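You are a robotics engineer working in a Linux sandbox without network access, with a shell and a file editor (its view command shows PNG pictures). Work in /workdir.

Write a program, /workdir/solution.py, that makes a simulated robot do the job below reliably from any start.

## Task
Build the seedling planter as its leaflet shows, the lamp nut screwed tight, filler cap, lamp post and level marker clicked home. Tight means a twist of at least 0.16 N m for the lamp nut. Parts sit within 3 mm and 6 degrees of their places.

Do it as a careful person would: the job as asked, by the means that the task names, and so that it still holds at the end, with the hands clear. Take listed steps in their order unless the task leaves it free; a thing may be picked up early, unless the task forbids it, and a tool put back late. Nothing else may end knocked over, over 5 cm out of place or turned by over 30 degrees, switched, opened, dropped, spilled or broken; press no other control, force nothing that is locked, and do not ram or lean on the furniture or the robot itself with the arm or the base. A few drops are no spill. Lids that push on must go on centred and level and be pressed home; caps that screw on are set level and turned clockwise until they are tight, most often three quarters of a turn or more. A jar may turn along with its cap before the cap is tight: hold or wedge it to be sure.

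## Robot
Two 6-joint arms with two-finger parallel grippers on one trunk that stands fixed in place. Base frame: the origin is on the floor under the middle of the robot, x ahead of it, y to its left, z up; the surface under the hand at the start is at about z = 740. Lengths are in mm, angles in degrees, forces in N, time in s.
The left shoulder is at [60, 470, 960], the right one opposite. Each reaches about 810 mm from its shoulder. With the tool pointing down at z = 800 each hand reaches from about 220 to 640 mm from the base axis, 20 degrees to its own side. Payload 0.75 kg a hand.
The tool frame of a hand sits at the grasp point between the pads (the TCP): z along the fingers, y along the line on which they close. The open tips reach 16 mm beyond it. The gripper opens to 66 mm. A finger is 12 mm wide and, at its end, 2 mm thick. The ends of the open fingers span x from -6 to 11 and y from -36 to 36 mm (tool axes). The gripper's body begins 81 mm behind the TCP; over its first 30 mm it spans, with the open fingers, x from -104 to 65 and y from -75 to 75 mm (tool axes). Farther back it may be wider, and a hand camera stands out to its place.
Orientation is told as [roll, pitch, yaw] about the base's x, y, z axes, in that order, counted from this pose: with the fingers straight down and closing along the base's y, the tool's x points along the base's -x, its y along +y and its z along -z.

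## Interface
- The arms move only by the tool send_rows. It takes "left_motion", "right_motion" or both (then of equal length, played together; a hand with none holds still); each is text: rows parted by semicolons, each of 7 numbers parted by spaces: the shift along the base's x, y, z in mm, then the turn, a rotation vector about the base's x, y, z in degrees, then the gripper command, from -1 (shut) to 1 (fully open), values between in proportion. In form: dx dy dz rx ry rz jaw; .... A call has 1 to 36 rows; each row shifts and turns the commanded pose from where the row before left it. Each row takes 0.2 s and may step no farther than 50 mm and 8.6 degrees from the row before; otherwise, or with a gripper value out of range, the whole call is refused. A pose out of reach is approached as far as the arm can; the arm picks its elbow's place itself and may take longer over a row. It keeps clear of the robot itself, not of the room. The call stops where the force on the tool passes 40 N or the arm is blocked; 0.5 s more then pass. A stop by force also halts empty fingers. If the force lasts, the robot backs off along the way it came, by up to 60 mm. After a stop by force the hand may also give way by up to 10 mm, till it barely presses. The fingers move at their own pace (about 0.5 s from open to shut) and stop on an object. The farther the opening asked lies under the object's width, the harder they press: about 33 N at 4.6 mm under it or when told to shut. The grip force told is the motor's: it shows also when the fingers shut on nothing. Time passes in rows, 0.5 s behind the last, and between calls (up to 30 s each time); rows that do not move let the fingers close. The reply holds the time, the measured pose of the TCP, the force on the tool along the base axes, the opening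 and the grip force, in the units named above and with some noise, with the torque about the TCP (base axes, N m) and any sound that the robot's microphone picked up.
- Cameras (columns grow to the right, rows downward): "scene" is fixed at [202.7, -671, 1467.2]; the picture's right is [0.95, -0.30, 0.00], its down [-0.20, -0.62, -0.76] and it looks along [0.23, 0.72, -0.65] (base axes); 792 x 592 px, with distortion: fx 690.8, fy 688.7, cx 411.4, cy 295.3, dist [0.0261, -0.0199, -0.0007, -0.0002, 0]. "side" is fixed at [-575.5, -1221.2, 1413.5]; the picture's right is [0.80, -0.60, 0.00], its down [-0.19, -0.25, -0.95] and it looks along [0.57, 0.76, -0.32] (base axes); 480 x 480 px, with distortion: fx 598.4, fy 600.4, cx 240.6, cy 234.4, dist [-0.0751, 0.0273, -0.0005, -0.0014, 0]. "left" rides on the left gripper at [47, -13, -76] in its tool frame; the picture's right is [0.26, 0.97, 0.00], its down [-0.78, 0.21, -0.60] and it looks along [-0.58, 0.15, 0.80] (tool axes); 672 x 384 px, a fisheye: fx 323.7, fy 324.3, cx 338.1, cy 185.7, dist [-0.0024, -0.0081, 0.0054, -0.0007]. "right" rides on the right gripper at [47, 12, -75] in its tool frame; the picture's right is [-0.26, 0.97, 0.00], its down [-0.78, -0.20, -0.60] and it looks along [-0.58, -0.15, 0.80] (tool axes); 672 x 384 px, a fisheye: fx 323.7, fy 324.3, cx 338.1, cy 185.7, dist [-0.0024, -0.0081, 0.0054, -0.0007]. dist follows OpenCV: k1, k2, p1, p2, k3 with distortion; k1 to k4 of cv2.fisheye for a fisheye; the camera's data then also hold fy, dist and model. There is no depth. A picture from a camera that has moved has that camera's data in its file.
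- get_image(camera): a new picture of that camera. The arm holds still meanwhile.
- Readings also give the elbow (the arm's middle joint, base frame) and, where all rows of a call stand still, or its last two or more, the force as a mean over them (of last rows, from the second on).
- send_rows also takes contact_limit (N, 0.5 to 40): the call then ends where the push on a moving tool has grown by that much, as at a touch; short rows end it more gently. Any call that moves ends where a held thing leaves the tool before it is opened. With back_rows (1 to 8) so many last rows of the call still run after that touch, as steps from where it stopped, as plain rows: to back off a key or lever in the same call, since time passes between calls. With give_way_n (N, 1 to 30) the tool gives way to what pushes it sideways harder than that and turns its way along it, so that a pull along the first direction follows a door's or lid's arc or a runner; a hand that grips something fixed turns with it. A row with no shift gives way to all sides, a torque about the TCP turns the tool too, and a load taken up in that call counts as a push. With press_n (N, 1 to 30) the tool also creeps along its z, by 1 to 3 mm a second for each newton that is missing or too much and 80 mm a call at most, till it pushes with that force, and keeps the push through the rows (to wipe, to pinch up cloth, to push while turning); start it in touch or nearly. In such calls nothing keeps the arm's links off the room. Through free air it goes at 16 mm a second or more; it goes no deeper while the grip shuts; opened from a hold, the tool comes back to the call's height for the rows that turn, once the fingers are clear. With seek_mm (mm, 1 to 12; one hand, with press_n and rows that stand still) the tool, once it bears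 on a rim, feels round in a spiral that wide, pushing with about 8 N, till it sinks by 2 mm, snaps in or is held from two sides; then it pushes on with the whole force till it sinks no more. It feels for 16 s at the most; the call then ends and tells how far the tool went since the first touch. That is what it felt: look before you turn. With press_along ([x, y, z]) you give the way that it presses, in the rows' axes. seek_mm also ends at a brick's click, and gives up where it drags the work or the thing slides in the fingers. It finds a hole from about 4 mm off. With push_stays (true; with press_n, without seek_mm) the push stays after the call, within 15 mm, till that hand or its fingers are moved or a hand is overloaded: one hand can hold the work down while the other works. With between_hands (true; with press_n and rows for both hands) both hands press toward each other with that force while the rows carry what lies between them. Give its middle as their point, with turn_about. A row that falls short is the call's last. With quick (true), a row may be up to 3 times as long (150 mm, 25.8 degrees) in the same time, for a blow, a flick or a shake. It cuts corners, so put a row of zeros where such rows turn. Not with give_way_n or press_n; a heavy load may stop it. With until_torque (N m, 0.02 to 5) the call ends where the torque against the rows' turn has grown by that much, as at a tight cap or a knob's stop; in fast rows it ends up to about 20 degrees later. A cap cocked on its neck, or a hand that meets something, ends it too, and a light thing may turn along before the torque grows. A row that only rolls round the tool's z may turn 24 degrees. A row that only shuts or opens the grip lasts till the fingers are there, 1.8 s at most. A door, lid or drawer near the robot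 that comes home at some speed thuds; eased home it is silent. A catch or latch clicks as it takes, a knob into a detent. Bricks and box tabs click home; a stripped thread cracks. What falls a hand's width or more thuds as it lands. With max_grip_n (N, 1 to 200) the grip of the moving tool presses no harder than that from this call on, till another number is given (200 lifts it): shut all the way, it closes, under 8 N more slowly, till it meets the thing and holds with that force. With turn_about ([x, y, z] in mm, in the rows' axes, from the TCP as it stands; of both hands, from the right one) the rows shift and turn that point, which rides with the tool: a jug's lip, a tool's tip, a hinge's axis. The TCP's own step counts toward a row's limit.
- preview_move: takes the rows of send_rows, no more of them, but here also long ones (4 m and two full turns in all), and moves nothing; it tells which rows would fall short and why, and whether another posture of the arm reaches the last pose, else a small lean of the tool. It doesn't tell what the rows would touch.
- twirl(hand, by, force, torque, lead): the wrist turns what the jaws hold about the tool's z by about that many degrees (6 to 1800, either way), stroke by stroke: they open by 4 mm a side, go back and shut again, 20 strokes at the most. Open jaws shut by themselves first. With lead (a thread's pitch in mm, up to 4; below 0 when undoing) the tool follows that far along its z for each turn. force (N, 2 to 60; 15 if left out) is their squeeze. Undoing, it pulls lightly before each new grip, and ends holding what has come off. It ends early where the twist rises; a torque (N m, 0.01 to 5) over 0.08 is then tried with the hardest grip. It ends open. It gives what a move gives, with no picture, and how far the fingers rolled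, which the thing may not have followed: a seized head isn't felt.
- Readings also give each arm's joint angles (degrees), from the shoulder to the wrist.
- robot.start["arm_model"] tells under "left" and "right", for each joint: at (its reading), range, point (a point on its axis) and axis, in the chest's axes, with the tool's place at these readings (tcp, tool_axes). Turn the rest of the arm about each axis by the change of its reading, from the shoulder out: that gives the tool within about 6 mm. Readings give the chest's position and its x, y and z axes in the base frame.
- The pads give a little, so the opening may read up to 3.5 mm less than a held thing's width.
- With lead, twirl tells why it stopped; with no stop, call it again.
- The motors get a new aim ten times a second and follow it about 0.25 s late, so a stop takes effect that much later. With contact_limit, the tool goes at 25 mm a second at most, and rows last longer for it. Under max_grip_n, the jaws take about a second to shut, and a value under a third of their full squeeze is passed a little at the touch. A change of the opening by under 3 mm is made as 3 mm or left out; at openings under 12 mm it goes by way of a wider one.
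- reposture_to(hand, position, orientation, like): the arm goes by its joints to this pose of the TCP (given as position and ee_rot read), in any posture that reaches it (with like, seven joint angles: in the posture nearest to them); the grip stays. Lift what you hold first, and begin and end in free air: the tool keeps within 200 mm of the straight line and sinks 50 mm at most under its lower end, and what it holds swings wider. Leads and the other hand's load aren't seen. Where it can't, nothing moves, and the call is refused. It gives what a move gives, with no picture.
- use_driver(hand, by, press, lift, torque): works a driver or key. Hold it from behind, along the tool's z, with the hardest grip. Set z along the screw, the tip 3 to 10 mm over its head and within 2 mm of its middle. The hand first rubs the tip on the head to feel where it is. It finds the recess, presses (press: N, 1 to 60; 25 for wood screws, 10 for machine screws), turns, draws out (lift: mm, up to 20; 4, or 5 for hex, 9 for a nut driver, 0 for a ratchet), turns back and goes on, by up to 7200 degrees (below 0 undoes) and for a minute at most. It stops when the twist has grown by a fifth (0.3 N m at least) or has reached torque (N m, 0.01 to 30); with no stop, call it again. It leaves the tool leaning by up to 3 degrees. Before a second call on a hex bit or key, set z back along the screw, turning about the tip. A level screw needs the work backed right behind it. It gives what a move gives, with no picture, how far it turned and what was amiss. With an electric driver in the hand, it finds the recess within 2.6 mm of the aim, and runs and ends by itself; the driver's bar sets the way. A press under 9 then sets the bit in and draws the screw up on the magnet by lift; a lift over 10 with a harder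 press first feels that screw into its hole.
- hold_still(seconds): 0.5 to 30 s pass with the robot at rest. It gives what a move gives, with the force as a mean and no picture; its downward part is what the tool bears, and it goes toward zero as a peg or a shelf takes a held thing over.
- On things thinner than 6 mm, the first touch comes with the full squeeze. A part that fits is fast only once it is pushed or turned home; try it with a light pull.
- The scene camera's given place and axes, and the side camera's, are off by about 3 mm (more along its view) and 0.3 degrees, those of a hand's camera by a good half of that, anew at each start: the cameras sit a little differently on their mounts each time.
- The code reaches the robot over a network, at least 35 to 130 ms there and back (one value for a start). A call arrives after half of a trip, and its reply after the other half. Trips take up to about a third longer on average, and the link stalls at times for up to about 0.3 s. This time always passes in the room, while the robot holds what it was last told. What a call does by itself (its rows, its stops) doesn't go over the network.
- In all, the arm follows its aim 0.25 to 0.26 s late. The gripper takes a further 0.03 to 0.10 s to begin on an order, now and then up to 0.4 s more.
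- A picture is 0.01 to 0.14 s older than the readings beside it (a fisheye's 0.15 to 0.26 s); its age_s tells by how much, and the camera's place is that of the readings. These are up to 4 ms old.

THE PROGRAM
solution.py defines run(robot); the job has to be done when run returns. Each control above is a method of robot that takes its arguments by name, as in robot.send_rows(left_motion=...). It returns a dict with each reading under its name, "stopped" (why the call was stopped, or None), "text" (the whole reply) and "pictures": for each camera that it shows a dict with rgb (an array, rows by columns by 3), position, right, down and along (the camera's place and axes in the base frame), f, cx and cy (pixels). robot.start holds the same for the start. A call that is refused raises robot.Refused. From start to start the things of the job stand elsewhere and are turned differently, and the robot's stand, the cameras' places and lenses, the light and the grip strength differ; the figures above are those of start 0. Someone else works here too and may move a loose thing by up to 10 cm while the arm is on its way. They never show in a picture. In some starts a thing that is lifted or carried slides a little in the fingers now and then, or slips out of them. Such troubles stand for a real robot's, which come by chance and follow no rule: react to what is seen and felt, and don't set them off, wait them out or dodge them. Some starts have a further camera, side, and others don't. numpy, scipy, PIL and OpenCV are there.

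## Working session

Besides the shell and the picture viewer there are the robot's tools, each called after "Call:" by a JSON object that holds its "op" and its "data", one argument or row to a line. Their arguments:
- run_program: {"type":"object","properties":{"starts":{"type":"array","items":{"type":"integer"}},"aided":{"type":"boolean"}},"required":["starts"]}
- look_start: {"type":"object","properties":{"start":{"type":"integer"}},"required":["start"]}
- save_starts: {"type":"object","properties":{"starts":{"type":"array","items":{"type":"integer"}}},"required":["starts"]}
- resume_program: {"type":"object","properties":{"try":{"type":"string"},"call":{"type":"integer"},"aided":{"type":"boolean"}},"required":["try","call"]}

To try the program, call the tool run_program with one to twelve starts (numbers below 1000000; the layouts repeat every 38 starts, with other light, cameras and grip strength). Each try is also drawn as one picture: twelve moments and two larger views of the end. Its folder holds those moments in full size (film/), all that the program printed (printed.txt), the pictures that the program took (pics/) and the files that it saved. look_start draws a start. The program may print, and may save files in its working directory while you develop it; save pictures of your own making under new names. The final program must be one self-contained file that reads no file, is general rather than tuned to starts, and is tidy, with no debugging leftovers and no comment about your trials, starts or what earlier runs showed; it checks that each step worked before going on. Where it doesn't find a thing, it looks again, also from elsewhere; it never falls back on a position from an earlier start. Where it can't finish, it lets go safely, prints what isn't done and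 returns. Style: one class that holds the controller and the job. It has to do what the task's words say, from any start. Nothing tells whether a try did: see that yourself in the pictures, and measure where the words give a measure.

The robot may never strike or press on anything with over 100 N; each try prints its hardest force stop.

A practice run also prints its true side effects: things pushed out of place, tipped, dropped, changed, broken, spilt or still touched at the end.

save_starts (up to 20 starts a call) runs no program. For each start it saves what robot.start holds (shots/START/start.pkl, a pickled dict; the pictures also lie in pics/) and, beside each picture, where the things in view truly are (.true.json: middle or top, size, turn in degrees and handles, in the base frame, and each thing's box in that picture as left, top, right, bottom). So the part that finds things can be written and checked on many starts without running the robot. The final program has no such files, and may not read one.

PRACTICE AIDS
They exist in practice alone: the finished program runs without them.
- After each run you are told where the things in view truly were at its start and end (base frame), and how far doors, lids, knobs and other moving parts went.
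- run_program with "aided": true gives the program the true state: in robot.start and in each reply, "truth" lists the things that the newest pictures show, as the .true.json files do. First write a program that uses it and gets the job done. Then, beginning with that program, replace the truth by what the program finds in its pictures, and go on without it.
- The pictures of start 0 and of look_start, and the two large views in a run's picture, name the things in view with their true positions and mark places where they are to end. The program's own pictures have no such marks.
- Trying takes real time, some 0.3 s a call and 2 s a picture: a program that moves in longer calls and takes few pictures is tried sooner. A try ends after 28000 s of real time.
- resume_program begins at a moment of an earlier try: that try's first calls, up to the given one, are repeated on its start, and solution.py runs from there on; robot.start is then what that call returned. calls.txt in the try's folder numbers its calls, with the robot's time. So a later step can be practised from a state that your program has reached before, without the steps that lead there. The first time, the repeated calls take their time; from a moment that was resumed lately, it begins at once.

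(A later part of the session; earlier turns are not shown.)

View /workdir/v/a.png

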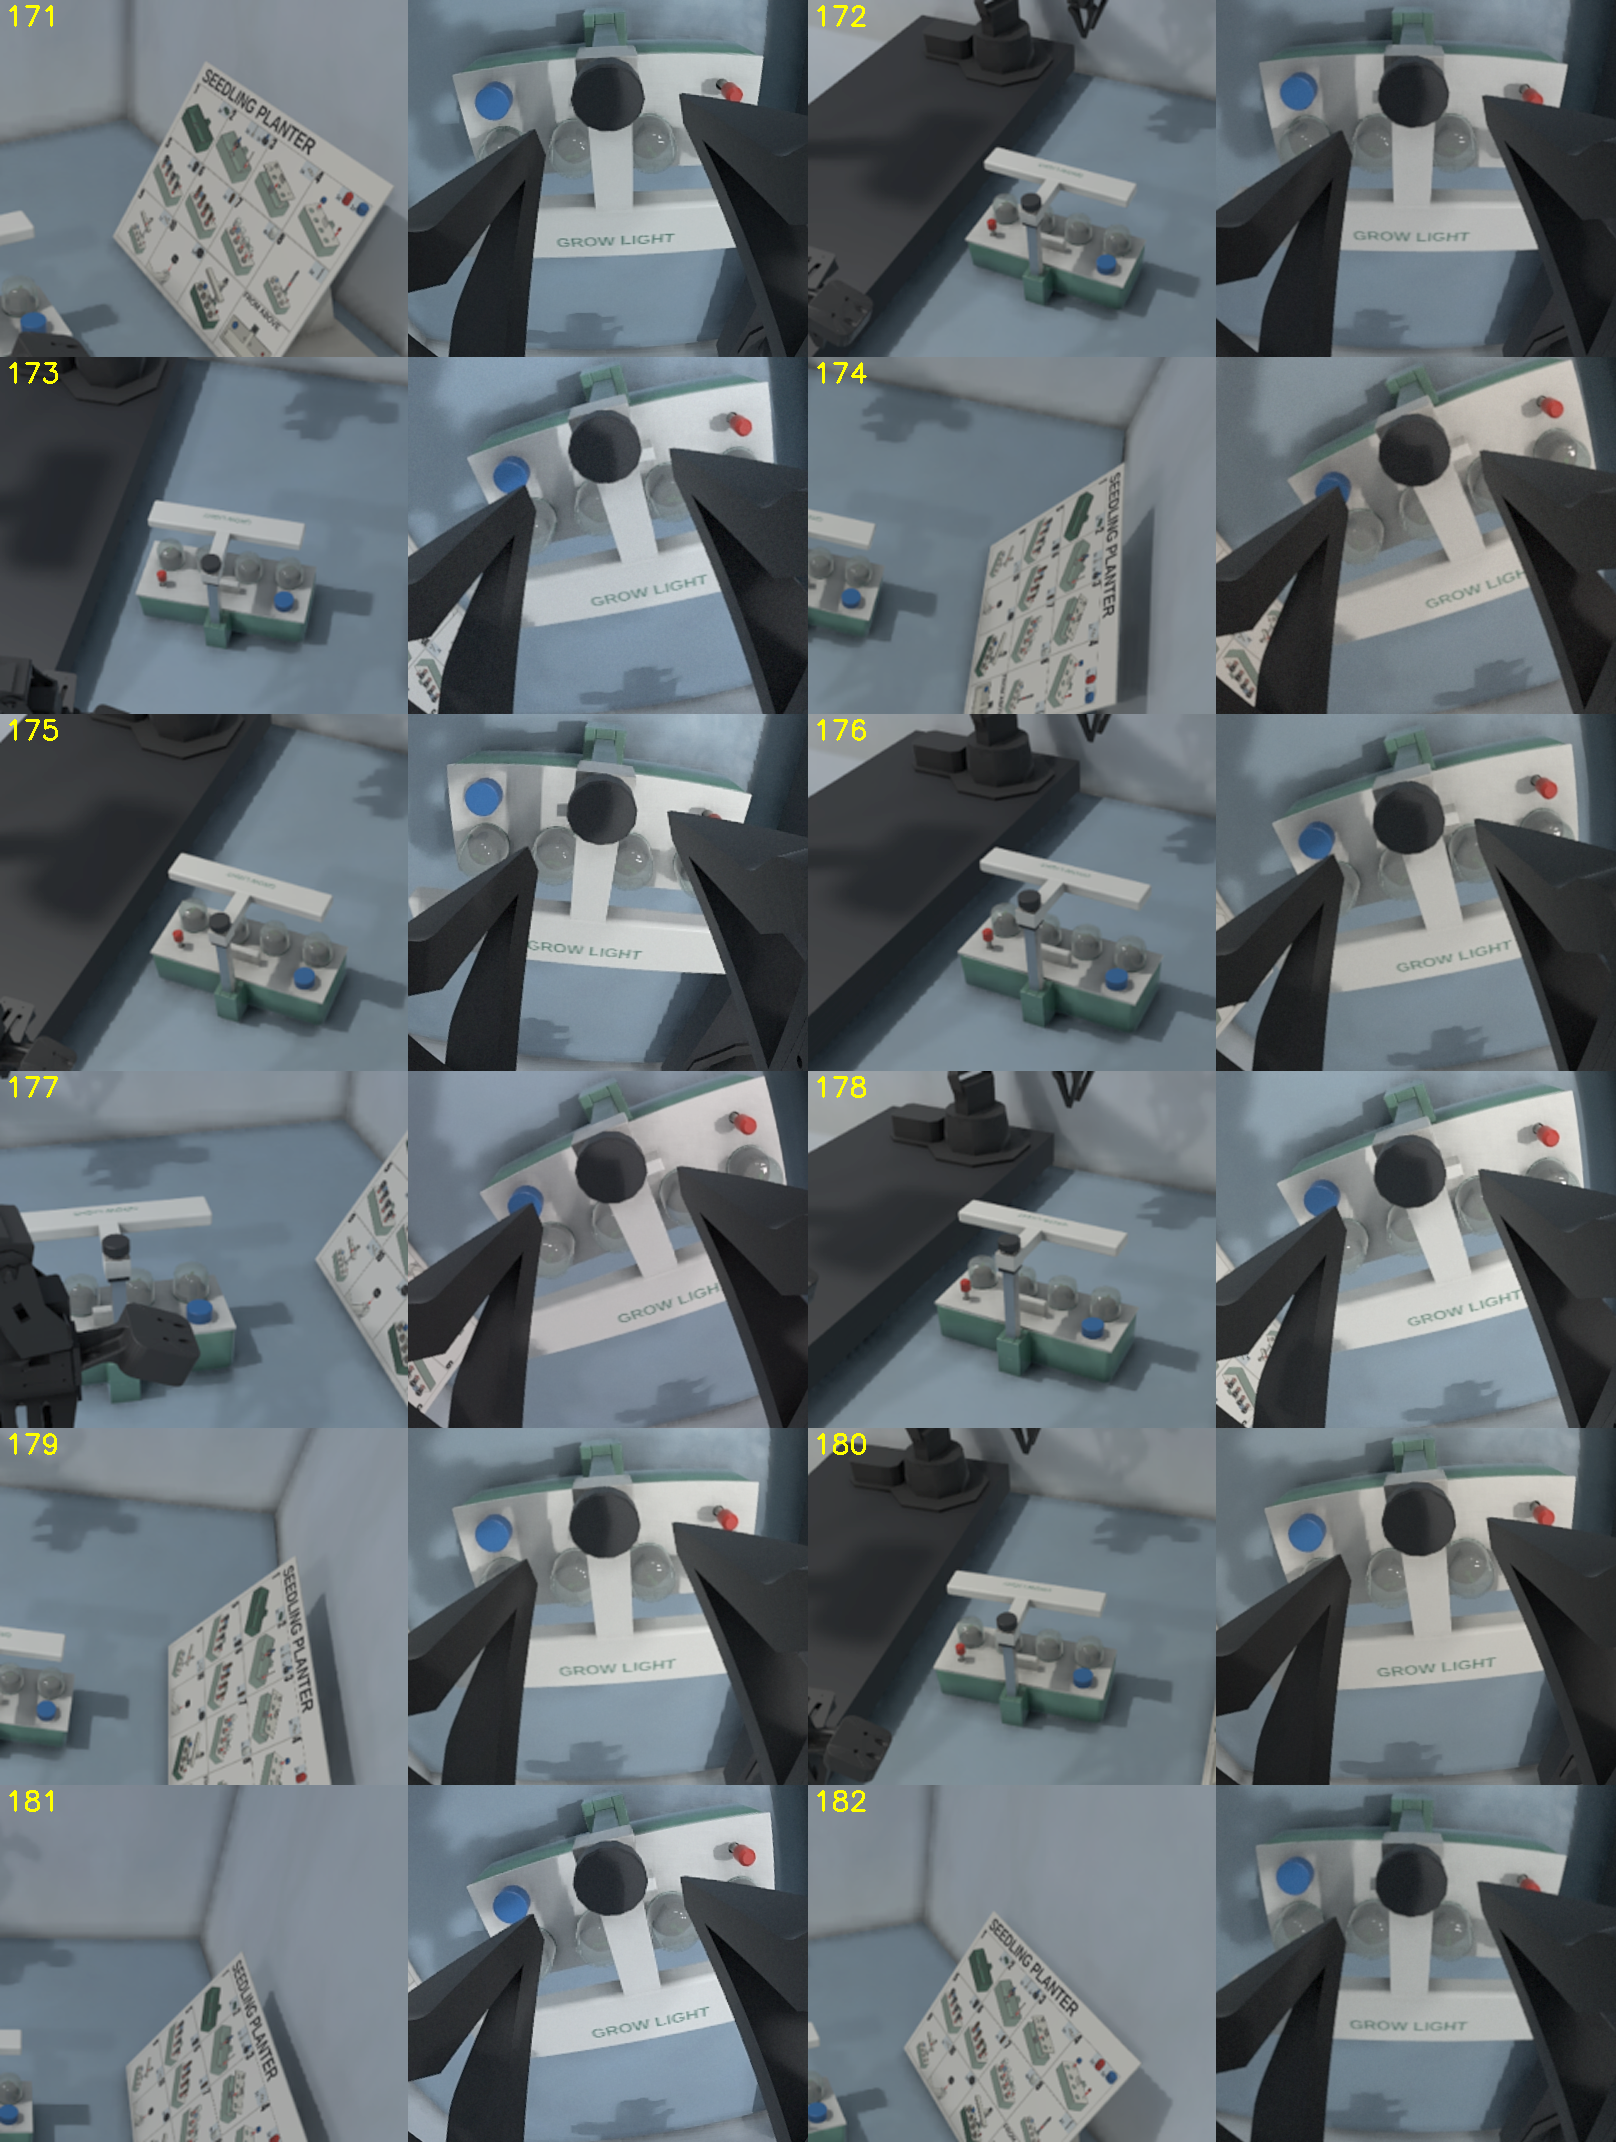

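```bash
cd /workdir && for d in runs/056_start*; do echo "== $d: $(tr '\n' '|' < $d/printed.txt)"; done; ls runs/056_start181; tail -8 runs/056_start181/calls.txt | cut -c1-260; echo; grep -nE "open\(|pickle|truth|imwrite|imread|np\.load|np\.save|import " solution.py; grep -n "^class \|^def " solution.py; python -m py_compile solution.py && echo compiled
```

```text
== runs/056_start171: The planter is built.|
== runs/056_start172: The planter is built.|
== runs/056_start173: The planter is built.|
== runs/056_start174: The planter is built.|
== runs/056_start175: The planter is built.|
== runs/056_start176: The planter is built.|
== runs/056_start177: The planter is built.|
== runs/056_start178: The planter is built.|
== runs/056_start179: Trouble: the pot has been moved.|The planter is built.|
== runs/056_start180: The planter is built.|
== runs/056_start181: Trouble: the head slipped out.|The planter is built.|
== runs/056_start182: The planter is built.|
calls.txt
film
film.png
pics
printed.txt
solution.py
619 1065.8 s send_rows
620 1066.6 s send_rows
621 1068.0 s send_rows
622 1069.2 s send_rows
623 1071.2 s send_rows
624 1071.2 s get_image
625 1075.6 s send_rows
626 1077.0 s send_rows

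7:import itertools
8:import math
9:from types import SimpleNamespace as Bag
11:import cv2
12:import numpy as np
13:from scipy.linalg import block_diag
14:from scipy.spatial.transform import Rotation
24:def skew(v):
28:def turn(v):
33:def frame(p=(0, 0, 0), R=None):
41:def upright(x, y, z=TABLE, yaw=0.0):
45:def nudge(v):
50:def inverse(T):
54:def difference(A, B):
60:def adjoint(T):
68:def apply(T, P):
72:def norm(v):
76:def unit(v):
80:def yaw_of(T):
84:def lean_of(T):
89:def wrap(angle, period=360.0):
93:def pointing(yaw, tilt):
111:def lathe(colour, profile, at=(0, 0), core=(0, 0)):
120:def rod(colour, radius, z, at=(0, 0), bevel=0.0):
124:def block(colour, half, z, at=(0, 0), bevel=0.0):
129:def filled(parts, P):
142:def distance(parts, P):
157:def ring(part, radius):
172:def shape(*parts, bulk=()):
207:def obstacle(model, pose):
211:def contour(model, eye):
233:def pierced(model, A, B):
263:def project(pic, P):
273:def rays(pic, uv):
283:def pixels(pic, uv):
289:def picture(data, mount, gap):
308:def table_colour(pic, about, reach):
319:def develop(pic, table):
332:def visible_edges(pic, model, pose, others=()):
354:def placed(pic, pose, edges):
367:def find_edges(pic, edges, reach):
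390:def contrast(pic, edges, chosen, shifts, depth):
399:def fit(pic, model, pose, spread, others, farthest):
442:def fit_mount(pic, mount, gap):
461:def silhouette(pic, model, pose):
469:def grain(pic):
477:def unmoved(before, now):
483:def patches(pic, camera, chance, height, cell, swell):
496:def guesses(pic, camera, model, rests, unknown):
529:def within(P, area):
540:def on_side(foot, top):
546:def kind(parts, grips, fold=24, count=1, drop=0, sure=1.0, fallen=(), waist=(), squeeze=200, holder=(), bulk=()):
610:def fitting(parent, seat, entry, reach=0, lean=0, slack=2, force=0, shake=0, play=(3, 5), tilts=TILTS, pinch=PINCH):
645:def wrong_side_up(pic, pose):
658:def towed(start, point, marks):
680:def forward(shoulder, q):
691:def backward(shoulder, tool):
703:def torques(points, axes, at, force):
708:def weight_on_joints(shoulder, q):
715:def lattice(x, y, z, radius):
720:def hand_balls(opening):
733:def grasp(point, yaw, tilt, pinch=PINCH):
738:def model_of(thing, rest):
743:def swung(base, angle):
748:def points_of(model, pose, radius=0):
755:def lifted(T, rise):
759:def backed(tool, way):
764:def lifting(thing, start, how):
773:def awkwardness(tool):
779:def straight(start, goal):
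784:def paced(shoulder, path, fastest=42):
806:class Trouble(Exception):
810:class Builder:
1986:def run(robot):
compiled
```

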